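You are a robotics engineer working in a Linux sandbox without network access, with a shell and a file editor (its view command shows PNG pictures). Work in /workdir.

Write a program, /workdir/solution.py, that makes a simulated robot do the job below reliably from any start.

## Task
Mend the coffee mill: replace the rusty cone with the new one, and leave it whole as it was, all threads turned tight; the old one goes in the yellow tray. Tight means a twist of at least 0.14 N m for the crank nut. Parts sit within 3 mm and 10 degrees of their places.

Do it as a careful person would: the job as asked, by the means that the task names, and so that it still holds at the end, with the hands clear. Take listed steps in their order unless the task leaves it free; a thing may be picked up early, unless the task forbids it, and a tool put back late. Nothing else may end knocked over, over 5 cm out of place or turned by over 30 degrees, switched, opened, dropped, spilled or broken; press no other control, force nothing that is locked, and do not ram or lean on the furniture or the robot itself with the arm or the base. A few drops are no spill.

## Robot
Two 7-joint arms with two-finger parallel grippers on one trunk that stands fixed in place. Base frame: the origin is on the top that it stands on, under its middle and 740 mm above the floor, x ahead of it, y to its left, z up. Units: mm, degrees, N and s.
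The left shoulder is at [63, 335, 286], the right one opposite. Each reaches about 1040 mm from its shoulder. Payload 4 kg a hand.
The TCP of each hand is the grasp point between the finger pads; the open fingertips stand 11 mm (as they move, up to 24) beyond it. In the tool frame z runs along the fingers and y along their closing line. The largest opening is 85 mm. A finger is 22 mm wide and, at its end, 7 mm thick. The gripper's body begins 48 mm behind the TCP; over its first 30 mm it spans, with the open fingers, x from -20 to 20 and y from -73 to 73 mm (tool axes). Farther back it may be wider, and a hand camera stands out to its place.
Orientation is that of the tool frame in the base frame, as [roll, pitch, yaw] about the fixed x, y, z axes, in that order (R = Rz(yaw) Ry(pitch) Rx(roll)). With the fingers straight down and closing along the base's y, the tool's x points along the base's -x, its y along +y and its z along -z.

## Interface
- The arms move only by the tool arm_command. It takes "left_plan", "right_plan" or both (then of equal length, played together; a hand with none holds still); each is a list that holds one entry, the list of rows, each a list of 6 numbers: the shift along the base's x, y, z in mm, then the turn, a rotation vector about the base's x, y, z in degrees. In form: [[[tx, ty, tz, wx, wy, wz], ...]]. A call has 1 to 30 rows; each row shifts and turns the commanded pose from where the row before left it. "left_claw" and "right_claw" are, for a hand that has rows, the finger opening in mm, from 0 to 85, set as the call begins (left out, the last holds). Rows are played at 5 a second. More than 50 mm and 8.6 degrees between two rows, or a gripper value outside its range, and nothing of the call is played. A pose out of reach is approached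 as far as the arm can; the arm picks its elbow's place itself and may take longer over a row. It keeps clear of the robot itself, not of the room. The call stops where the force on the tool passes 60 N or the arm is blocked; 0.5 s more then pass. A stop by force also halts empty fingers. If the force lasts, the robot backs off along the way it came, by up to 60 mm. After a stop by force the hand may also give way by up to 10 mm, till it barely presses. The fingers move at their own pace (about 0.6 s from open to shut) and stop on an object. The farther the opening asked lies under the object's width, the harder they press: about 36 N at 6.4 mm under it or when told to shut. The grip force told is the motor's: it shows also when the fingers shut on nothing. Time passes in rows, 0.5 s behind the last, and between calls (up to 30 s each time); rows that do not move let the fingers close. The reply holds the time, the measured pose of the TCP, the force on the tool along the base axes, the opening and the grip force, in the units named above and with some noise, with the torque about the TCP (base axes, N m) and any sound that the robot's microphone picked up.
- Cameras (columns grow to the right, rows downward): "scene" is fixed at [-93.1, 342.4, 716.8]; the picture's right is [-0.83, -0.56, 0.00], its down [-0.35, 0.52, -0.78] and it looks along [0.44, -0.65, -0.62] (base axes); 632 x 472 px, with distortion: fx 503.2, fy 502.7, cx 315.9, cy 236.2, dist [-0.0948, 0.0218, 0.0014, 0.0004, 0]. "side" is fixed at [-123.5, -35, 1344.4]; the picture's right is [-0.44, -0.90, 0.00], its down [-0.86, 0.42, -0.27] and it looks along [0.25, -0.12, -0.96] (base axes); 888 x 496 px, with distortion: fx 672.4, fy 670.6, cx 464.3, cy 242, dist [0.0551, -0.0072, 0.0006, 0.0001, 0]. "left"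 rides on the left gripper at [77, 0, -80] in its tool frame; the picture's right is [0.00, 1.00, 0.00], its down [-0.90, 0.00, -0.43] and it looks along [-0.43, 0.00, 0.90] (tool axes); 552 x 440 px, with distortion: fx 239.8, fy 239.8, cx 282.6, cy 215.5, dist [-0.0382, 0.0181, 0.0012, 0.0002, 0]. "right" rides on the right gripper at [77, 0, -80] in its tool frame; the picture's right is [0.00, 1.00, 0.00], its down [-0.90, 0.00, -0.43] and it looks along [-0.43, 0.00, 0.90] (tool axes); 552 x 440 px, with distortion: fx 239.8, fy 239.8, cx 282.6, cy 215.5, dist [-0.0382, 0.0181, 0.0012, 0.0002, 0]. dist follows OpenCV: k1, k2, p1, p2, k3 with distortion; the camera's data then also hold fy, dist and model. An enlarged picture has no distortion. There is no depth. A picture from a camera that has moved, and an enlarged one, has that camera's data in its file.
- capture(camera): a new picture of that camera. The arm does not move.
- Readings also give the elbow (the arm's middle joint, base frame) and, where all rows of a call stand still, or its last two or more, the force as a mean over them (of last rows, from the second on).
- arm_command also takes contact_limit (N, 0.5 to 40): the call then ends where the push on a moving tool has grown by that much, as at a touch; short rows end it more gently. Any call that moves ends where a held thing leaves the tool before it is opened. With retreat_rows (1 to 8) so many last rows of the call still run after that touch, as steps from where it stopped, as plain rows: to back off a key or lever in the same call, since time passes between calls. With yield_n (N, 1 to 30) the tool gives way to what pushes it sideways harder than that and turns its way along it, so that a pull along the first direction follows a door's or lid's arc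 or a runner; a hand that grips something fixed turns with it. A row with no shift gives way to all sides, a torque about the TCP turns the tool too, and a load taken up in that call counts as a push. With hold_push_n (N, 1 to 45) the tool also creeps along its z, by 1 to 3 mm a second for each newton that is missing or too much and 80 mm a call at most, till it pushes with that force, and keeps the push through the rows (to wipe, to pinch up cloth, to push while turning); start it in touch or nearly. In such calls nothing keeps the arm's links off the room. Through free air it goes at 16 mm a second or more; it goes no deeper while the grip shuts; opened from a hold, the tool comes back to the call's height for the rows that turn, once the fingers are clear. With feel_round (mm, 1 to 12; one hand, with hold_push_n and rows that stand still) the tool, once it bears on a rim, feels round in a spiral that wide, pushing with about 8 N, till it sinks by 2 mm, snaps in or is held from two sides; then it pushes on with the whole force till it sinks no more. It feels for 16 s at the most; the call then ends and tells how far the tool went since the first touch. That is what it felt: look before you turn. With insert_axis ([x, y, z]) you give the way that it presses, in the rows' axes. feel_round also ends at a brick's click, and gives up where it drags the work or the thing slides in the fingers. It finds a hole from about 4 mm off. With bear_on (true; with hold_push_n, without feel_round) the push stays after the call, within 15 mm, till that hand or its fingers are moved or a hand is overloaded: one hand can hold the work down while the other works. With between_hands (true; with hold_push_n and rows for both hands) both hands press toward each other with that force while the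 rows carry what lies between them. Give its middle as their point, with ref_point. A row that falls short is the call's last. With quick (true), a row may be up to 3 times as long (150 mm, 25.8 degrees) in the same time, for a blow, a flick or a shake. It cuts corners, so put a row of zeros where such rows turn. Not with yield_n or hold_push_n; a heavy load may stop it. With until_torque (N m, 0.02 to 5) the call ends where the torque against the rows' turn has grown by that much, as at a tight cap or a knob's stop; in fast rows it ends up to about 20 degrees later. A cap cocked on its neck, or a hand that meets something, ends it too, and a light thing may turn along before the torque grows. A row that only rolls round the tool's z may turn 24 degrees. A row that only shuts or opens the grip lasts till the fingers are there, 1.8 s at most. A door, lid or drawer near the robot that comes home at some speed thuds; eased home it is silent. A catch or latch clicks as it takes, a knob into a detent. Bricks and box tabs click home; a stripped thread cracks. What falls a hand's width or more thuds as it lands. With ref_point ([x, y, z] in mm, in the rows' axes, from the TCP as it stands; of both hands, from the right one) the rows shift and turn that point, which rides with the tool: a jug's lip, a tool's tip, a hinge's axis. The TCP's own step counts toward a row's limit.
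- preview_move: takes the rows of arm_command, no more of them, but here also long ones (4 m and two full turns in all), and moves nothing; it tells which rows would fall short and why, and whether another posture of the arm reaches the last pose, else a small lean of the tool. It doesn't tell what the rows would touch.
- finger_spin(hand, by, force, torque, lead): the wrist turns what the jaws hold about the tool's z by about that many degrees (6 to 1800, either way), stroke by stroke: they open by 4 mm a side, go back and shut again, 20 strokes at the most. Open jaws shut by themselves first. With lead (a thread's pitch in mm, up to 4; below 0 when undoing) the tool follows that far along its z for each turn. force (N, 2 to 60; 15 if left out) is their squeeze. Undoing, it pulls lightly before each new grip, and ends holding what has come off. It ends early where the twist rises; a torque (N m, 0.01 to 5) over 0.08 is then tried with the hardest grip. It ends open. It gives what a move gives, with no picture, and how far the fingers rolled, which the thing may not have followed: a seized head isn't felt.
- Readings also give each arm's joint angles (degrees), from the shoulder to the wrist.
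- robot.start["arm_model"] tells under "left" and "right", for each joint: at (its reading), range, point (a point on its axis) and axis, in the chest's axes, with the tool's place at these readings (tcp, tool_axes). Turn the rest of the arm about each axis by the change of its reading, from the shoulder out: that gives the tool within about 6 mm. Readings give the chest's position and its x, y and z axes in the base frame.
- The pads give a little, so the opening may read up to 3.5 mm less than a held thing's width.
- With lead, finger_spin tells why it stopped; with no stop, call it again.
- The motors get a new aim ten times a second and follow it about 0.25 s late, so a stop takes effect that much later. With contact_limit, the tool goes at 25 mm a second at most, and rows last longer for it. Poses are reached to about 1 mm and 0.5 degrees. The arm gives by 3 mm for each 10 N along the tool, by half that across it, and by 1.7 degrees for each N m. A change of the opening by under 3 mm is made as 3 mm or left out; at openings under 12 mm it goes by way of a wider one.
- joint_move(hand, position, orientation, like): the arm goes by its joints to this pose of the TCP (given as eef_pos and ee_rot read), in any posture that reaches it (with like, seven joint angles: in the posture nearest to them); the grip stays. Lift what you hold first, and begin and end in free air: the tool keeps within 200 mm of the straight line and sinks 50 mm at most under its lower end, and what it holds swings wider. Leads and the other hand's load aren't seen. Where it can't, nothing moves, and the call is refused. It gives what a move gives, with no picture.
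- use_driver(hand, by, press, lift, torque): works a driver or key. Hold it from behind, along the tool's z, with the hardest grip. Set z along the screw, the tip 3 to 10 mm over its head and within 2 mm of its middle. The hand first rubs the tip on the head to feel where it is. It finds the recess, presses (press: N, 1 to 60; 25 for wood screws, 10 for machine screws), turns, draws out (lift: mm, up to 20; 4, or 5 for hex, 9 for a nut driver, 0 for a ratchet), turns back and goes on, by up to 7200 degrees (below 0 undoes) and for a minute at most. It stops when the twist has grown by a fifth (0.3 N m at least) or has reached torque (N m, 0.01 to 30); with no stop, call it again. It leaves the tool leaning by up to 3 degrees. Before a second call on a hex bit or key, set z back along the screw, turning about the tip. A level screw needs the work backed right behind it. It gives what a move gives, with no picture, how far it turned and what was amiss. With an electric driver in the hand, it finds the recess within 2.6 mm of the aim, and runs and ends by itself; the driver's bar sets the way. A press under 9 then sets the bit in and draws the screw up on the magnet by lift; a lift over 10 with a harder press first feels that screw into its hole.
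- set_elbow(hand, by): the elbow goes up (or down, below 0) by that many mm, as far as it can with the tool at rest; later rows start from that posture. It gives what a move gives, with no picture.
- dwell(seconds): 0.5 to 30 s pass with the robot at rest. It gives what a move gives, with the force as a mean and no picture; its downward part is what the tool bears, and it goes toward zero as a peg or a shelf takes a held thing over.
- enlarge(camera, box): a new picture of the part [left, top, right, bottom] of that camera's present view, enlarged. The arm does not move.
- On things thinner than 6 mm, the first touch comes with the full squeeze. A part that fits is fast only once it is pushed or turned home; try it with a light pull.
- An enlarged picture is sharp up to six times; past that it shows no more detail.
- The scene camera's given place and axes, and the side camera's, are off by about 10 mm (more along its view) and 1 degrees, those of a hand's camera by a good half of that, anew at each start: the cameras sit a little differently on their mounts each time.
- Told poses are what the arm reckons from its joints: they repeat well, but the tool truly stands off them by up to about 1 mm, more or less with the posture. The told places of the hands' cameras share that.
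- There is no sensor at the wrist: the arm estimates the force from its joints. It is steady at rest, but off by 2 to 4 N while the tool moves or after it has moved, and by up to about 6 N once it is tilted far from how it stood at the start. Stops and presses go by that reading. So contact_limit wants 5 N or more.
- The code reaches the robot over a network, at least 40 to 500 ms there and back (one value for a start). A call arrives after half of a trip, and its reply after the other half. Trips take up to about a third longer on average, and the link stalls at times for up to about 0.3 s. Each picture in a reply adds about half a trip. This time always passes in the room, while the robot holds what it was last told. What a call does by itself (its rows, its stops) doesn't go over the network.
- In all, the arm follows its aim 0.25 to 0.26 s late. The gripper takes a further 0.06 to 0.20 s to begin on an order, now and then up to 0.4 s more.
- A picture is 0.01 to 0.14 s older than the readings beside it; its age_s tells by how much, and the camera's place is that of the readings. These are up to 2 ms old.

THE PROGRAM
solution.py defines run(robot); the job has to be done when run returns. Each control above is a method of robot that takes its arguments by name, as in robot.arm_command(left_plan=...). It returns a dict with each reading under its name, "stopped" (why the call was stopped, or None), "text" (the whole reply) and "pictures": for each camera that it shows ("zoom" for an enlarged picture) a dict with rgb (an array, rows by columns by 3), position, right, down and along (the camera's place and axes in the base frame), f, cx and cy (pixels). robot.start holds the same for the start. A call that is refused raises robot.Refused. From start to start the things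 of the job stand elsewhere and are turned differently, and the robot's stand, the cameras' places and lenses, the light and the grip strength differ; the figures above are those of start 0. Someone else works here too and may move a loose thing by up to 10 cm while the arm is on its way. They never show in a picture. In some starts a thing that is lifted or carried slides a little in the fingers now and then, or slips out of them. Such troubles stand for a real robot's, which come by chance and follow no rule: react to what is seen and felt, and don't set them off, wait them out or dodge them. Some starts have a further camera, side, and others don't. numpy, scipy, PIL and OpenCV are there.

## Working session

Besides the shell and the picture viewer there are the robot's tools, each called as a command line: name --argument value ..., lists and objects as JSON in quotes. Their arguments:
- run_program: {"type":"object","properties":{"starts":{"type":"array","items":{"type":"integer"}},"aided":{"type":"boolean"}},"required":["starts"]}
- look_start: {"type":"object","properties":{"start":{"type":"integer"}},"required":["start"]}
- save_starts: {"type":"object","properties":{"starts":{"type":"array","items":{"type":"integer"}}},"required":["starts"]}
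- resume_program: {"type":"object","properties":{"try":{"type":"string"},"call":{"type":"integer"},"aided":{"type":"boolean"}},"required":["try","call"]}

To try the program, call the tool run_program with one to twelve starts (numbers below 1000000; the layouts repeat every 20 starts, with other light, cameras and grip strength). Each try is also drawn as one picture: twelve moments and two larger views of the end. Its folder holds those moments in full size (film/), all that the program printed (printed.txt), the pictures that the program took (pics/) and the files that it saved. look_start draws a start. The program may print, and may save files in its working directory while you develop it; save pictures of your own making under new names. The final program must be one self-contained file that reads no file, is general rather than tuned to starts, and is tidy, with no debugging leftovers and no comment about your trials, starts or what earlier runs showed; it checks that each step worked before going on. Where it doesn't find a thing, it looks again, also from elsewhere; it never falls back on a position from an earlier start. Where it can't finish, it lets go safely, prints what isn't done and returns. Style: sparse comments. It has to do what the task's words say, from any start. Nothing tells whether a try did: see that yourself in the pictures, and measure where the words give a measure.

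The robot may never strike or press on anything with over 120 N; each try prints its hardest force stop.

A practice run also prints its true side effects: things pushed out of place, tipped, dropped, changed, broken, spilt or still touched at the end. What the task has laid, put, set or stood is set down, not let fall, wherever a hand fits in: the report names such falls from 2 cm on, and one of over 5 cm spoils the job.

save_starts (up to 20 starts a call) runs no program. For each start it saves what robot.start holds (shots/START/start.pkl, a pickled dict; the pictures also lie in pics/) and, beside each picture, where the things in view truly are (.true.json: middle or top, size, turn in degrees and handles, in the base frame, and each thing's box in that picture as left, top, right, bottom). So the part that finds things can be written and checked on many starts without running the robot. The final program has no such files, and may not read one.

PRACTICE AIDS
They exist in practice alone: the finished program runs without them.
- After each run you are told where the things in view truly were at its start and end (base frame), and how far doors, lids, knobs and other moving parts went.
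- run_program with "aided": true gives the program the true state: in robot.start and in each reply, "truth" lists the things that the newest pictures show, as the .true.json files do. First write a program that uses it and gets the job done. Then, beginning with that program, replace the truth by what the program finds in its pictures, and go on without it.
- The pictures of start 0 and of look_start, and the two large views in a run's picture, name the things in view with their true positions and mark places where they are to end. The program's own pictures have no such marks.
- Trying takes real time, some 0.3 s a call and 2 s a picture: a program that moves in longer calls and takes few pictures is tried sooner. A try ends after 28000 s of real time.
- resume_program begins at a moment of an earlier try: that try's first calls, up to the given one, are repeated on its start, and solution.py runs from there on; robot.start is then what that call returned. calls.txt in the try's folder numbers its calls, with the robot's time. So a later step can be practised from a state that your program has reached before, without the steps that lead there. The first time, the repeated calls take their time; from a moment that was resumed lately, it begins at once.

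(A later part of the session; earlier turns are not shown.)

```bash
cd /workdir; cat src/d_sgrasp.py src/e_arm.py
```

```text
# ---------------------------------------------------------------- grasps

INFEASIBLE, STEEPEST = 1000.0, np.cos(np.radians(62))

# `way` is the tool's pose and `middle` the point between the pads, both in the part's frame.
# `kind` is the number of the pinch, the tilt about its closing line, and the side that the camera is on.
Grasp = namedtuple("Grasp", "kind way middle width opening plain")


def plain_grasp(part, yaw):
    middle, half, axis, _ = PINCHES[part.shape][0]
    width, kind = 2 * half[axis], (0, 0, 0 if part.round else yaw)
    return Grasp(kind, backed(tool(middle, yaw), fingertip(width) - 7), np.array(middle), width, round(width + 15), True)


def squeeze(poses, points, known):
    """For each pose, a cost for how near the points come to the table and to the known things."""
    world = swept(poses, points)
    gap = clearance(world, known, 10).min(1)
    return np.where((gap < 0.7) | (world[..., 2].min(1) < 1.1), INFEASIBLE, (10 - gap) ** 2 / 9)


@lru_cache(maxsize=None)
def families(part):
    """All grasps of a part. Those of a family differ only in where the pads lie: (grasp, ways, costs)."""
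    found, offsets = [], grid((0, -4, 4, -8, 8, -11, 11), [0], (7, 5.5, 4, 2.5, 1, -1.5, 10))
    for number, (middle, half, axis, demerit) in enumerate(PINCHES[part.shape]):
        width, tip = 2 * half[axis], fingertip(2 * half[axis])
        patch = grid(*[np.linspace(-h, h, 7) if i != axis else [0] for i, h in enumerate(half)])
        for tilt in range(0, 360, 10):
            R = turn((90 * Z, 0 * Z, 90 * X)[axis]) @ tool(middle, 0, tilt)[:3, :3]
            ways = np.array([frame(middle + R @ (offset - Z * tip), R) for offset in offsets])
            x, _, z = np.moveaxis(patch @ R - offsets[:, None], 2, 0)
            bite = np.minimum(11 - np.abs(x), -z).max(1)
            clash = clearance(swept(ways, finger_points(round(width + 3), 3)), [(part.shape, np.eye(4))], 1).min(1) < 0.3
            costs = demerit + np.abs(offsets[:, 0]) / 3 + np.abs(offsets[:, 2] - 7) / 2 + 1.5 * (7 - bite).clip(0)
            fine = (bite > 2.8) & ~clash
            turned = [standing(yaw=a) @ ways for a in range(0, 360, 15)] if part.round else [ways, ways @ standing(yaw=180)]
            for side, each in enumerate(turned if fine.any() else []):
                kind = number, tilt, 0 if part.round else side
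                found.append((Grasp(kind, None, np.array(middle), width, 0, number == tilt == 0), each[fine], costs[fine]))
    return found


def loose_grasps(part, known):
    """The best grasp of each family for a part that lies among the known things, with its cost."""
    found = []
    for grasp, ways, costs in families(part):
        if (part.pose @ ways[0])[2, 2] < -STEEPEST:
            openings = round(grasp.width + 15), round(grasp.width + 8)
            total = np.array([costs + 2 * i + squeeze(part.pose @ ways, finger_points(opening, 7), known)
                              for i, opening in enumerate(openings)])
            i, j = np.unravel_index(total.argmin(), total.shape)
            if total[i, j] < INFEASIBLE:
                grasp = grasp._replace(way=ways[j], opening=openings[i], plain=grasp.plain and costs[j] < 1.6)
                again = sum(10 + 10 * (kind[1] == grasp.kind[1]) for kind, leaning in part.tried
                            if kind[0] == grasp.kind[0] and abs(leaning - lean(part.pose)) < 15)
                found.append((total[i, j] + again, grasp))
    return found


@lru_cache(maxsize=None)
def outcomes(part):
    """For each direction of the compass that may point down: the weight's height at rest, and a cost for the lean."""
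    leans = np.degrees(np.arccos((part.ends @ part.ends[-1]).clip(-1, 1)))
    costs = 50 * (leans > 10) + leans / 1.5
    return (((part.hull - part.weight) @ part.ends.T).max(0),
            np.array([costs[near].mean() for near in COMPASS.query_ball_point(COMPASS.data, 0.2)]))


def release(part, grasp, care):
    """The best pose over a level top in which to let go, and its cost. `care` weighs how upright the part ends."""
    held, opening = inverse(grasp.way), round(grasp.width + 8)
    downs = np.vstack([-(held @ inverse(part.rest))[:3, 2], COMPASS.data[COMPASS.data[:, 2] > STEEPEST]])
    level = np.max([(apply(held, part.hull) @ downs.T).max(0), (finger_points(opening, 7) @ downs.T).max(0) + 1.2,
                    (palm_points(opening, 40) @ downs.T).max(0) + 12], 0)
    own = downs @ held[:3, :3]
    height, outcome = (each[COMPASS.query(own)[1]] for each in outcomes(part))
    fall = level - downs @ apply(held, part.weight) - height
    cost = np.degrees(np.arccos(downs[:, 2].clip(-1, 1))) / 8 + fall + (fall - 12).clip(0) ** 2 + care * outcome
    cost += 32 * care * (2 * downs[:, 1]).clip(-1, 1) ** 2
    cost += INFEASIBLE * ((downs[:, 2] < STEEPEST) | (downs[:, 0] < -0.73)) + 8 * (np.arange(len(downs)) > 0)
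    i = cost.argmin()
    T = part.lying(own[i])
    T[2, 3] = level[i] - downs[i] @ held[:3, 3]
    return cost[i], shifted(T, -apply(T, part.shape.middle) * [1, 1, 0])


# ---------------------------------------------------------------- the arms

WRIST, UPPER_ARM, FOREARM = 309.5, 420.8, 314.4


class Hindered(Exception):
    """A step did not go as planned, and may be tried again."""


class Dropped(Exception):
    """A part has left the fingers; the arguments are the arm and the part."""


class Unfinished(Exception):
    """The job cannot go on."""


class Beyond(Unfinished):
    """A thing is out of sight or out of the fingers' reach."""


def rows_of(poses):
    return np.array([np.r_[B[:3, 3] - A[:3, 3], rotvec(B @ inverse(A))] for A, B in zip(poses, poses[1:])])


def paced(poses, pace=45.0):
    """One pose for each row along these poses, at most `pace` mm apart, with a gentle start and end."""
    rows = rows_of(poses)
    effort = np.max([np.linalg.norm(rows[:, :3], axis=1) / pace, np.linalg.norm(rows[:, 3:], axis=1) / 8.4], 0)
    marks = np.r_[0, np.cumsum(effort + 1e-6)]
    n = int(1.58 * marks[-1]) + 1
    at = np.interp(marks[-1] * (1 - np.cos(np.arange(1, n) * np.pi / n)) / 2, marks, np.arange(len(marks)))
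    steps = [(poses[int(i)], rows[int(i)] * (i % 1)) for i in at]
    return [frame(T[:3, 3] + step[:3], turn(step[3:]) @ T[:3, :3]) for T, step in steps] + [poses[-1]]


class Arm:
    def __init__(self, robot, readings, name):
        self.robot, self.readings, self.name = robot, readings, name
        joints = robot.start["arm_model"][name]["point"]
        self.shoulder = np.add(readings["chest position"], (*joints[0][:2], joints[1][2]))
        self.side = np.sign(self.shoulder[1])
        self.lens = robot.start["pictures"][name]
        self.mount, self.white, self.pad_sights = CAMERA, 0.0, []
        self.aim = self.pose
        self.part = self.grasp = self.held = self.easy = None

    def read(self, what):
        return np.array(self.readings[f"{self.name}_{what}"], float)

    @property
    def pose(self):
        return frame(self.read("eef_pos"), Rotation.from_euler("xyz", self.read("ee_rot"), degrees=True).as_matrix())

    @property
    def opening(self):
        return float(self.read("grip_width"))

    def call(self, control, **arguments):
        reply = getattr(self.robot, control)(**arguments)
        self.readings.update({key: value for key, value in reply.items() if key != "pictures"})
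        if "hand" in arguments:
            self.aim = self.pose
        return reply

    # moving

    def play(self, poses, claw=None, **options):
        """Follow the poses, one to a row. Tells why the arm stopped short, if it did."""
        if claw is not None:
            options[f"{self.name}_claw"] = float(claw)
        for i in range(0, len(poses), 30):
            chunk = poses[i:i + 30]
            reply = self.call("arm_command", **{f"{self.name}_plan": [rows_of([self.aim, *chunk]).tolist()]}, **options)
            stop = reply["stopped"] or ("out of reach" if "out of reach" in reply["text"] else None)
            self.aim = self.pose if stop or "hold_push_n" in options else chunk[-1]
            if self.part and (self.opening < self.grasp.width - 6 or "left the tool" in (stop or "")):
                part, self.part = self.part, None
                part.pose = standing(*(self.pose @ self.held)[:2, 3])
                raise Dropped(self, part)
            if stop:
                return stop
        return None

    def follow(self, poses, claw=None, **options):
        stop = self.play(poses, claw, **options)
        if stop:
            raise Hindered(f"the {self.name} arm stopped: {stop}")

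    def line(self, goal, pace=45.0, claw=None):
        self.follow(paced([self.aim, goal], pace), claw)

    def settle(self, goal):
        """Go to the goal as exactly as the arm's steps of a millimetre allow."""
        self.line(goal)
        for _ in range(2):
            error = (goal - self.pose)[:3, 3]
            if np.abs(error).max() > 0.7:
                self.aim = shifted(goal, -error.round())
                self.follow([goal])

    def feel(self, goal, limit, **options):
        """Go slowly towards the goal. Tells whether something was in the way."""
        n = int(apart(self.aim, goal) / 4) + 1
        step = (goal[:3, 3] - self.aim[:3, 3]) / n
        poses = [frame(self.aim[:3, 3] + i * step, goal[:3, :3]) for i in range(1, n + 1)]
        return self.play(poses, contact_limit=limit, **options) is not None

    def grip(self, opening):
        self.play([self.aim], opening)

    def release(self, opening):
        self.part = None
        self.grip(opening)

    def polar(self, T):
        """A pose as the wrist's distance and bearing, the TCP's height, and the tool's lean and roll."""
        wrist = apply(T, (0, 0, -WRIST)) - self.shoulder
        R = turn(-Z * bearing(wrist)) @ T[:3, :3]
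        tip = between(-Z, R[:, 2])
        return np.array([np.hypot(*wrist[:2]), bearing(wrist), T[2, 3], *tip[:2], bearing((turn(-tip) @ R)[:, 0])])

    def from_polar(self, out, azimuth, z, tip_x, tip_y, roll):
        R = turn(Z * azimuth) @ turn((tip_x, tip_y, 0)) @ tool((0, 0, 0), roll)[:3, :3]
        return frame((*(self.shoulder + out * heading(azimuth) + WRIST * R[:, 2])[:2], z), R)

    def stance(self):
        """The present pose in polar form, with the roll counted the way that the wrist has really turned."""
        here = self.polar(self.aim)
        if abs(here[5]) > 130 and here[5] * self.read("joint angles")[6] * self.side > 0:
            here[5] -= 360 * np.sign(here[5])
        return here

    def swing(self, goal, bulge=0.0):
        """A way round the arm's own base, on which the wrist keeps clear of the end of its roll."""
        a, b = self.stance(), self.polar(goal)
        n = int((apart(self.aim, goal) + 2 * abs(bulge) + 2 * np.abs(b - a)[[1, 3, 4, 5]].sum()) / 12) + 2
        return np.array([self.from_polar(*(a + t * (b - a) + np.eye(6)[0] * bulge * np.sin(np.pi * t)))
                         for t in np.linspace(0, 1, n)])

    def reaches(self, poses):
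        marks = [self.aim, *poses[::-1][::len(poses) // 25 + 1][::-1]]
        return "every row is in reach" in self.robot.preview_move(**{f"{self.name}_plan": [rows_of(marks).tolist()]})["text"]

    def raise_elbow(self):
        wrist, elbow = apply(self.pose, (0, 0, -WRIST)) - self.shoulder, self.read("elbow") - self.shoulder
        if abs(elbow @ heading(bearing(wrist) + 90)) > 120:
            self.call("set_elbow", hand=self.name, by=200)

    def unwind(self):
        """Rise, and go back by the joints to a posture in which the arm moves freely."""
        self.play(paced([self.aim, backed(self.aim, 40), raised(backed(self.aim, 40), 400)]))
        if self.pose[2, 3] > 320:
            position, orientation, joints = self.easy
            with suppress(self.robot.Refused):
                self.call("joint_move", hand=self.name, position=position, orientation=orientation, like=joints)

    def strain(self, poses):
        """How hard each pose is for the arm: 0 in the middle of its range, 1 at its ends."""
        def angle(a, b):
            return np.degrees(np.arccos(np.clip((unit(a) * unit(b)).sum(-1), -1, 1)))

        along = poses[:, :3, 2]
        wrist = poses[:, :3, 3] - WRIST * along - self.shoulder
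        out, far = np.linalg.norm(wrist[:, :2], axis=1), np.linalg.norm(wrist, axis=1)
        pitch = np.arctan2(wrist[:, 2], out) - np.arccos(np.clip(
            (far ** 2 + FOREARM ** 2 - UPPER_ARM ** 2) / (2 * far * FOREARM), -1, 1))
        outward = unit(wrist * [1, 1, 0])
        forearm = outward * np.cos(pitch)[:, None] + Z * np.sin(pitch)[:, None]
        hinge, bend = np.cross(forearm, along), angle(forearm, along)
        return np.max([(far - 480) / 235, (440 - far) / 175, (340 - out) / 130, (bend - 70) / 42, (60 - bend) / 45,
                       angle(hinge, np.cross(Z, outward)) / 70, angle(hinge, -poses[:, :3, 1]) / 122], 0)

    def links(self):
        joints = [self.shoulder * [1, 1, 0], self.shoulder, self.read("elbow"), apply(self.pose, (0, 0, -WRIST)),
                  apply(self.pose, (0, 0, -60))]
        ball = lathe([(38, -45), (60, 0), (38, 45)], n=8)
        return [np.vstack([ball + a, ball + b]) for a, b in zip(joints, joints[1:])]

    # looking

    def enlarge(self, box):
        return self.robot.enlarge(camera=self.name, box=[int(round(b)) for b in box])["pictures"]["zoom"]

    def closeup(self, points, margin):
        """An enlarged picture of these points of the tool's frame, with a margin in mm."""
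        local = apply(inverse(self.mount), points)
        depth = np.maximum(local[:, 2:], 20)
        pixels = local[:, :2] / depth * self.lens["f"] + [self.lens["cx"], self.lens["cy"]]
        size = np.array(self.lens["rgb"].shape[1::-1])
        low, high = pixels.min(0).clip(0, size), pixels.max(0).clip(0, size)
        half = np.clip((((high - low) / 2 + margin * self.lens["f"] / depth.mean()) / size).max(), 1 / 11, 0.5) * size
        middle = ((low + high) / 2).clip(half, size - half)
        return self.enlarge([*(middle - half), *(middle + half)])

    def view(self, picture):
        return View(picture, self.pose @ self.mount, [(gripper(round(self.opening)), self.pose)], self.white)

    def see(self, points, margin=8.0):
        return self.view(self.closeup(apply(inverse(self.pose), points), margin))

    def see_all(self, sharp=False):
        height, width = self.lens["rgb"].shape[:2]
        picture = self.enlarge([0, 0, width, height])
        if sharp:
            corners = grid([0, width / 2], [0, 0.4 * height])
            picture = stitch([self.enlarge([u, v, u + width / 2, v + height / 2]) for u, v in corners], picture)
        return self.view(picture)

    def calibrate(self):
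        """Find the camera's place on the hand from the look of the finger pads."""
        self.grip(85)
        shape = pads(self.opening)
        self.mount = CAMERA
        view = View(self.closeup(np.vstack(shape.pieces[0]), 14), CAMERA)
        shifts = grid(span(13, 1.5), span(13, 1.5), span(24, 3))
        self.mount = CAMERA @ frame(shifts[scan(view, shape, np.eye(4), -shifts @ CAMERA[:3, :3].T, 1.2).argmax()])
        sights = [(View(self.closeup(plate, 7), self.mount), shape, (), np.eye(4)) for plate in shape.pieces[0]]
        self.grip(30)
        shape = pads(self.opening)
        sights.append((View(self.closeup(np.vstack(shape.pieces[0]), 7), self.mount), shape, (), np.eye(4)))
        self.grip(85)
        self.mount = self.mount @ adjust(sights, np.eye(4), (0,) * 6, 2.5, mount_spread=(3, 3, 5, 0.5, 0.5, 0.5))[1]
        self.pad_sights = sights
        return np.mean([agreement([view], shape, np.eye(4))[0] for view, shape, _, _ in sights]) > 0.42
```

```bash
cd /workdir; sed -n 1,400p src/f_job.py
```

```text
# ---------------------------------------------------------------- the job

CARRY, HOVER, SWEEP = 195.0, 70.0, 190.0
AREA = ((450, 0), (250, 330), (250, -330), (60, 170), (60, -170), (450, 300), (450, -300))
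LIKELY, SURE = 0.34, 0.5

Plan = namedtuple("Plan", "arm grasp target pose")


class Job:
    def __init__(self, robot):
        readings = dict(robot.start)
        self.arms = [Arm(robot, readings, name) for name in ("left", "right")]
        self.room = Room([arm.shoulder for arm in self.arms])
        lit = (-2.5, 1.0)
        self.mill = Thing("mill", joined((MILL, standing()), (SHAFT, standing())), 180,
                          np.vstack([square(47, 47, 50.5), square(35, 35, RIM)]), [lit, (0.3, 1.4), (-0.15, 0.3)])
        self.tray = Thing("tray", TRAY, 180, square(30, 24, TRAY_FLOOR), [lit, (0.04, 0.35), (0.2, 1.1)], TRAY_WALLS)
        skirt = np.vstack([ring(12.3, 8, n=6), ring(6.7, 31, n=4)])
        self.rusty = Part("rusty cone", CONE, 40, skirt, [(-3, 0.2), (0.1, 0.6), (0.0, 0.28)], standing(z=50), 11.5 * Z)
        self.new = Part("new cone", CONE, 40, skirt, [(-2.5, 1.3), (-0.1, 0.12), (-0.1, 0.1)], standing(z=50), 11.5 * Z)
        self.bar = Part("bridge bar", BAR, 180, grid((-42, -30, -18, 18, 30, 42), [0], [9]),
                        [(-3, -0.2), (-0.06, 0.14), (-0.08, 0.1)], standing(z=RIM), 5.4 * Z)
        self.crank = Part("crank", CRANK, 360, ring(5, 33, KNOB_X, n=6), [lit, (0.08, 0.35), (0.08, 0.36)],
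                          standing(z=102, yaw=-90), (45, 0, 13))
        self.nut = Part("crank nut", NUT, 0, ring(9, 13, n=8), [lit, (0.06, 0.42), (0.2, 0.9)],
                        standing(z=NUT_LOOSE), 10.8 * Z)
        self.nut.seat = standing(z=NUT_TIGHT)
        self.things = [self.mill, self.tray, self.rusty, self.new, self.bar, self.crank, self.nut]
        self.whole = [self.new, self.bar, self.crank, self.nut]
        self.mounted = [self.rusty, self.bar, self.nut]
        self.fallen = {}  # parts yet to be picked up, each with the height of the stack that hinders it
        self.arm, self.barred, self.troubles = None, [], 0
        self.studied = self.tight = False

    # what stands where

    def around(self, *without):
        held = [arm.part for arm in self.arms]
        return [(thing.body, thing.pose) for thing in self.things
                if thing.pose is not None and thing not in without and thing not in held]

    def screens(self, thing, T):
        """What may hide the thing if it stands at T."""
        held = [(arm.part.body, arm.pose @ arm.held) for arm in self.arms if arm.part not in (None, thing)]
        if thing is self.mill:
            return held + [(part.body, T @ part.seat) for part in self.mounted]
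        return held + self.around(thing)

    def note(self, thing, T):
        if thing.period == 180 and thing.pose is not None:
            spin = bearing((inverse(T) @ thing.pose)[:, 0])
            T = T @ standing(yaw=spin - wrap(spin, 90 if thing is self.mill else 180))
        thing.pose, thing.lost = T, False
        if thing is self.mill:
            for part in self.mounted:
                part.pose = T @ part.seat

    def hidden(self, arm, view):
        """The pixels that the robot itself and its load take up."""
        load = pieces(arm.part.shape, arm.pose @ arm.held) if arm.part else []
        links = [link for other in self.arms for link in other.links()[:2 if other is arm else 4]]
        links = [link for link in links if apply(inverse(view.pose), link)[:, 2].min() > 30]
        return view.stencil(pieces(*view.screens[0]) + load + links, grow=round(view.f / 80))

    def map_room(self, arm, view):
        hidden = self.hidden(arm, view)
        known = view.stencil([p for item in self.around() for p in pieces(*item)], grow=round(view.f / 35))
        self.room.carve(view, (bare_table(view, hidden) | known) & ~hidden)
        self.room.block(np.zeros(2), 58, 700)
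        for other in self.arms:
            self.room.block(other.shoulder, 52, 700)

    # finding things

    def examine(self, arm, thing, T, reach):
        """Fit a thing that rests near T to a close-up. Gives how well it fits, and its pose."""
        view = arm.see(apply(T, thing.shape.bulk), reach + 4)
        screens = self.screens(thing, T)
        blur = max(0.7, thing.shape.radius / 60)
        shifts = grid(span(reach, blur), span(reach, blur), [0])
        spins = [T @ standing(yaw=a) for a in yaws(thing, 5)] if thing.round else [
            frame(T[:3, 3], turn(Z * a) @ T[:3, :3]) for a in span(reach, 2)]
        scores = np.array([scan(view, thing.shape, S, shifts, blur, screens) for S in spins])
        i, j = np.unravel_index(scores.argmax(), scores.shape)
        T = fit([view], thing.shape, shifted(spins[i], shifts[j]), (2, 2, 0.3 * (thing is self.mill), 0, 0, 3), 2, screens)
        return self.quality(view, thing, T), T

    def quality(self, view, thing, T):
        screens = self.screens(thing, T)
        share, length = agreement([view], thing.shape, T, screens)
        return share * min(1.0, length / (2.5 * thing.shape.radius), 0.3 + 2 * colour_share(view, thing, T, screens))

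    def pick_out(self, arm, view, thing, centre, reach):
        """Look for the thing in a wide view. Gives how well the best find fits, and its pose."""
        blur = 1.6 if thing.shape.radius < 40 else 3.0
        cells = grid(span(reach, 1.2 * blur), span(reach, 1.2 * blur), [0]) + (*centre[:2], 0)
        cells = cells[view.covers(view.project(cells), -20)]
        rests = [standing(yaw=a) for a in yaws(thing, 20 if thing.round else 5)]
        best = 0.0, None
        for T in spot(view, thing, cells, rests, blur, bare_table(view, self.hidden(arm, view)), count=5):
            best = max(best, self.examine(arm, thing, T, 4), key=lambda found: found[0])
            if best[0] > SURE:
                break
        return best

    def search(self, thing):
        """Look for an upright thing from one side after another, first round the place where it was last."""
        print(f"Looking for the {thing.name}.")
        last, eyes = [] if thing.pose is None else [thing.pose[:2, 3]] * 3, []
        for place in [*last, *AREA]:
            arm = self.go_and_see(np.array([*place, 0.0]), 380, eyes)
            if arm:
                view = arm.see_all(sharp=True)
                quality, T = self.pick_out(arm, view, thing, place, 200)
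                if quality > LIKELY + 0.05:
                    self.note(thing, T)
                    self.map_room(arm, view)
                    return
        raise Beyond(f"the {thing.name} is not to be seen")

    def sight(self, arm, part):
        view = arm.see_all(sharp=True)
        explained = [view.stencil(pieces(thing.shape, thing.pose), 3) & view.coloured(thing)
                     for thing in self.things[1:] if thing is not part]
        return Sight(view, part, self.around(part), self.hidden(arm, view), np.any(explained, 0))

    def hunt(self, part):
        """Look for a part that may lie any way up, from several sides of one place after another."""
        print(f"Looking for the {part.name}.")
        if part in self.mounted:
            self.mounted.remove(part)
        hints = np.array([self.mill.pose @ standing(z=z, yaw=a) for z in range(50, 126, 3) for a in yaws(part, 5)])
        last = apply(part.pose, part.shape.middle)[:2]
        for place, looks in [(last, 6), *[(place, 3) for place in AREA]]:
            hunt, eyes = Hunt(part, self.room, self.around(part)), []
            centre = aim = np.array([*place, 60.0 * (np.linalg.norm(place - self.mill.pose[:2, 3]) < 80)])
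            for needed in (np.inf, 1.2, 0.84, 0.78, 0.72, 0.68)[:looks]:
                arm = self.go_and_see(aim, 250 if looks > 3 else 330, eyes)
                if not arm:
                    continue
                score, T = hunt.add(self.sight(arm, part), centre, hints)
                if score > needed:
                    return self.found(part, T, [sight.view for sight in hunt.sights])
                aim = apply(T, part.shape.middle) if score > 0.62 else centre
        raise Beyond(f"the {part.name} is not to be seen")

    def found(self, part, T, views):
        part.pose, part.views, part.lost = T, views, False
        seat = inverse(self.mill.pose) @ T
        if np.hypot(*apply(seat, 8 * Z)[:2]) < 6 and lean(seat) < 25 and seat[2, 3] < SHAFT_TOP:
            part.seat = standing(z=seat[2, 3], yaw=bearing(seat[:, 0])) if lean(seat) < 9 else seat
            part.views = []
            self.mounted.append(part)
            self.note(self.mill, self.mill.pose)

    def look_again(self, arm, thing):
        """Check where a thing lies before it is touched."""
        if thing.views:
            view, screens = arm.see(apply(thing.pose, thing.shape.bulk)), self.screens(thing, thing.pose)
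            T = fit([*thing.views, view], thing.shape, thing.pose, (1, 1, 1, 3, 3, 3), 2, screens, pivot=thing.shape.middle)
            share, length = agreement([view], thing.shape, T, screens)
            there = share > LIKELY - 0.06 or length < 2 * thing.shape.radius
        else:
            quality, T = self.examine(arm, thing, thing.pose, 6)
            there = quality > LIKELY
        if not there:
            thing.lost = True
            raise Hindered(f"the {thing.name} was not where it had been")
        self.note(thing, T)

    def check_hold(self, arm):
        """Measure how the part lies in the fingers. Tells whether it lies about as it was thought to."""
        part, T = arm.part, arm.pose @ arm.held
        view = arm.see(apply(T, part.shape.bulk), 9)
        pivot = arm.grasp.middle
        about = frame(apply(T, pivot), arm.pose[:3, :3])
        shifts = grid(span(8, 0.7), [0], span(8, 0.7))
        starts = [T]
        for pitch in span(24, 6):
            S = nudge(T, np.array([0, 0, 0, 0, pitch, 0]), about)
            moves = shifts @ about[:3, :3].T
            starts.append(shifted(S, moves[scan(view, part.shape, S, moves, 0.7).argmax()]))
        starts = [T] + sorted(starts[1:], key=lambda S: -agreement([view], part.shape, S, slack=0.7)[0])[:3]
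        spread = (1.0, 0.3, 0.7, 0.4, 1.5, 0.6)
        fits = [fit([view], part.shape, S, spread, 1.5, axes=about, pivot=pivot) for S in starts]
        shares = [agreement([view], part.shape, S)[0] for S in fits]
        S = fits[np.argmax(np.add(shares, [0.04, 0, 0, 0]))]
        arm.held = inverse(arm.pose) @ S
        return np.linalg.norm(apply(S, pivot) - apply(T, pivot)) < 3 and askew(S, T) < 9

    # moving about

    def cost(self, arm, poses, opening, known, backs=(0, 30, HOVER), prior=0.0):
        """What speaks against each tool pose and the straight way to it. Of many poses, only the likeliest are tried."""
        strain = np.max([arm.strain(backed(poses, by)) for by in backs], 0)
        total = prior + 10 * strain.clip(0) ** 3 + INFEASIBLE * (strain > 1) + (0 if self.arm in (None, arm) else 8)
        for T in self.barred:
            total += 20 * (np.linalg.norm((poses - T)[:, :3] * [200, 200, 200, 1], axis=(1, 2)) < 110)
        order = np.argsort(total)
        tried, total[order[100:]] = order[:100][total[order[:100]] < INFEASIBLE], INFEASIBLE
        if len(tried):
            coarse, fine = (np.vstack([hand_points(opening, detail) - Z * by for by in backs])
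                            for detail in (False, len(poses) <= 24))
            total[tried] += self.room.crowding(poses[tried], coarse) + squeeze(poses[tried], fine, known)
        return total

    def park(self, arm):
        goal = arm.from_polar(HOME, 80 * arm.side, 450, 0, 0, 0)
        if apart(arm.pose, goal) > 40:
            self.route(arm, goal)

    def route(self, arm, goal, claw=None):
        """Up, across and down, by the lowest way that clears everything."""
        arm.aim = start = arm.pose
        points = hand_points(max(round(arm.opening), claw or 0))
        if arm.part:
            points = np.vstack([points, apply(arm.held, arm.part.points)])
        ways = []
        for bulge, margin in grid((0, -40, 50, -80, 100, -130), (22, 11, 0)):
            across = self.room.arch(arm.swing(goal, bulge), points, self.around(), margin)
            risk = 20 * self.room.trespass(across, points).max() - 7 * margin
            ways.append((across[:, 2, 3].max() + abs(bulge) + risk, [start, *across, goal]))
        for _, way in sorted(ways, key=lambda item: item[0]):
            path = paced(way, 32 if arm.part else 45)
            if arm.reaches(path):
                arm.follow(path, claw)
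                arm.raise_elbow()
                return
        if not arm.reaches(paced(arm.swing(arm.from_polar(HOME, 0, 450, 0, 0, 0)))):
            arm.unwind()
        self.barred.append(goal)
        raise Hindered(f"the {arm.name} arm has no clear way")

    def travel(self, arm, goal, claw=None):
        for other in self.arms:
            if other is not arm:
                self.park(other)
        self.route(arm, goal, claw)

    def go_and_see(self, point, distance, eyes):
        """Aim a hand's camera at the point, from a side that differs from the earlier `eyes`. Gives the arm, or None."""
        poses = np.array([tool((0, 0, 0), yaw, tilt) for yaw in range(0, 360, 15) for tilt in (0, 15, 30, 45)])
        poses[:, :3, 3] = point - poses[:, :3, :3] @ apply(CAMERA, Z * distance)
        lenses = (poses @ CAMERA)[:, :3, 3]
        seen = sum(14 * np.exp(-(np.linalg.norm(lenses - eye, axis=1) / (0.45 * distance)) ** 2) for eye in eyes)
        arms = [arm for arm in self.arms if arm.part] or self.arms
        costs = np.array([self.cost(arm, poses, 85, self.around(), (0, -20), seen) for arm in arms])
        i, j = np.unravel_index(costs.argmin(), costs.shape)
        if costs[i, j] >= INFEASIBLE:
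            return None
        eyes.append(lenses[j])
        try:
            self.travel(arms[i], poses[j], None if arms[i].part else 85)
        except Hindered:
            return None
        return arms[i]

    # choosing a grasp and a place

    def free_spots(self, part, lying):
        """Poses on bare table near the mill, within easy reach of the working arm, and their costs."""
        gaps = self.room.gaps(self.around(part) + [(CRANK, self.mill.pose @ self.crank.home)])
        places = grid(span(420, 20), span(420, 20), [0]) + self.mill.pose[:3, 3] * [1, 1, 0]
        away = np.linalg.norm(places - self.mill.pose[:3, 3], axis=1)
        reach = np.linalg.norm((places - self.arm.shoulder)[:, :2], axis=1)
        keep = (away > 140) & (reach > 290) & (reach < 610) & (gaps[self.room.index(places)] > 30)
        spins = np.array([standing(yaw=a) @ lying for a in range(0, 360, 20)])
        poses = np.repeat(spins[None], keep.sum(), 0)
        poses[..., :3, 3] += places[keep, None]
        poses = poses.reshape(-1, 4, 4)
        gap = gaps[self.room.index(swept(poses, part.points[::3]))].min(1)
        cost = away / 40 + ((reach - 450) / 110) ** 2 + (130 - places[:, 0]).clip(0) / 10
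        cost = np.repeat(cost[keep], len(spins)) + ((62 - gap).clip(0) / 10) ** 2
        return poses[gap > 15], cost[gap > 15]

    def places(self, part, target, lying):
        """The poses in which the part may be let go there, and their costs."""
        if target == "aside":
            return self.free_spots(part, lying)
        if target == "tray":
            return np.array([self.tray.pose @ standing(z=TRAY_FLOOR, yaw=a) @ lying for a in range(0, 360, 15)]), 0.0
        spins = np.arange(0, 360, part.period or 15)
        poses = np.array([self.mill.pose @ part.home @ standing(yaw=a) for a in spins])
        return poses, (spins > 0) * (0.0 if part.round else 18.0)

    def sequel(self, part, poses):
        """For a part let go in each of these poses, what speaks against taking it up again from the side of its top."""
        R = poses[0, :3, :3]
        top = turn(between(R @ part.ends[COMPASS.query(-R[2])[1]], -Z)) @ R[:, 2]
        yaw, tilt = (bearing(R[:, 0]), 0) if top[2] > 0.95 else (bearing(-top), 42)
        again = poses @ inverse(poses[0]) @ backed(tool(apply(poses[0], plain_grasp(part, 0).middle), yaw, tilt), 25)
        return np.min([10 * self.arm.strain(T).clip(0) ** 4 + self.room.crowding(T, palm_points(40, 40))
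                       for T in (again, again @ standing(yaw=180))], 0).clip(max=30)

    def grasps(self, part):
        """The ways to take the part, with a first guess of their costs: (cost, arm, grasp)."""
        for arm in self.arms:
            if arm.part is part:
                way = inverse(arm.held)
                return [(0.0, arm, arm.grasp._replace(way=way, plain=arm.grasp.plain and lean(way) > 171))]
        if part in self.mounted:
            ways = [(0.0, plain_grasp(part, yaw)) for yaw in range(0, 360, 15 if part.round else 180)]
        else:
            ways = loose_grasps(part, self.around(part))
        poses, options = np.array([part.pose @ grasp.way for _, grasp in ways]).reshape(-1, 4, 4), []
        for arm in [self.arm] if part in self.mounted else self.arms:
            near = apart(arm.pose, part.pose) < 150
            for (cost, grasp), T, strain in zip(ways, poses, arm.strain(poses)):
                if strain < 1:
                    cost += (180 - lean(T)) / 6 + 10 * max(strain, 0) ** 3 + near * min(askew(T, arm.pose) / 10, 4)
                    options.append((cost + 8 * (arm is not self.arm), arm, grasp))
        return options

    def pick_cost(self, arm, part, grasp):
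        """What speaks against taking the part so, and against drawing it out along the fingers."""
        if arm.part:
            return 0.0
        T = part.pose @ grasp.way
        way_out = np.array([shifted(part.pose, -T[:3, 2] * by) for by in range(6, 70, 8)])
        if part not in self.mounted and clearance(swept(way_out, part.points), self.around(part), 0).min() < -1.5:
            return INFEASIBLE
        return self.cost(arm, T[None], grasp.opening, self.around(), (0, 7, 15, 25, 38, 52, HOVER))[0]

    def plan(self, part):
        """Who takes the part how, and where it is put; by way of the table if no one grasp serves both ends."""
        where, options = self.destination(part), []
        for cost, arm, grasp in self.grasps(part):
            if where == "mill" and grasp.plain and arm is self.arm:
                options.append((cost, (grasp.kind, arm, where), grasp, None))
            for target in ("tray", "aside") if where == "tray" else ("aside",):
                last, lying = release(part, grasp, 0.1 if target == "tray" else 1.0)
                options.append((cost + last + 30 * (target != where), (grasp.kind, arm, target), grasp, lying))
        best, least, served = None, INFEASIBLE, []
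        for cost, key, grasp, lying in sorted(options, key=lambda option: option[0]):
            _, arm, target = key
            if cost >= least or len(served) > 30:
                break
            cost += INFEASIBLE if served.count(key) > 2 else self.pick_cost(arm, part, grasp)
            if cost < least:
                served.append(key)
                poses, prior = self.places(part, target, lying)
                if target == "aside" and len(poses) and not grasp.plain:
                    prior = prior + self.sequel(part, poses)
                known = [] if target == "mill" else self.around(part)
                costs = self.cost(arm, poses @ grasp.way, round(grasp.width + 8), known, prior=prior)
                if cost + costs.min(initial=INFEASIBLE) < least:
                    best, least = Plan(arm, grasp, target, poses[costs.argmin()]), cost + costs.min()
        if not best:
            raise Beyond(f"no hand can get at the {part.name}")
        return best

    # taking and putting

    def take(self, part):
        """Go to the part and pick it up, unless a closer look calls for another way."""
        base = self.mill if part in self.mounted else part
        arm, grasp, _, _ = self.plan(part)
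        self.travel(arm, backed(part.pose @ grasp.way, HOVER), grasp.opening)
        self.look_again(arm, base)
        taker, grasp, _, _ = self.plan(part)
        goal = part.pose @ grasp.way
        if taker is not arm or askew(goal, arm.pose) > 25:
            self.troubles += 1
            return
        arm.line(backed(goal, HOVER), claw=grasp.opening)
        arm.settle(backed(goal, 28))
        self.look_again(arm, base)
        if part.round and not part.views:
            goal = shifted(goal, apply(part.pose, grasp.middle) - apply(goal @ inverse(grasp.way), grasp.middle))
        else:
            goal = part.pose @ grasp.way
        arm.settle(backed(goal, 28))
        if arm.feel(goal, 10) and apart(arm.pose, goal) > 3:
            self.give_up(arm, goal, f"the fingers met something on the way to the {part.name}")
        arm.settle(goal)
        arm.grip(0)
        if not -4 < arm.opening - grasp.width < 2.5:
            arm.grip(grasp.opening)
            self.give_up(arm, goal, f"the fingers did not close on the {part.name}")
        self.lift(arm, part, grasp)

    def give_up(self, arm, goal, why):
        self.barred.append(goal)
        arm.line(backed(goal, HOVER), 15)
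        raise Hindered(why)

    def lift(self, arm, part, grasp):
        held, start, mounted = inverse(arm.pose) @ part.pose, arm.aim, part in self.mounted
        arm.part, arm.grasp, arm.held = part, grasp, shifted(held, -Y * apply(held, grasp.middle)[1])
        if mounted:
            self.mounted.remove(part)
            stuck = arm.feel(shifted(start, Z * (SHAFT_TOP + 8 - part.pose[2, 3])), 12)
        else:
            stuck = part.views and arm.feel(backed(start, 55), 14)
        if stuck:
            arm.feel(start, 7)
            arm.release(grasp.opening)
```

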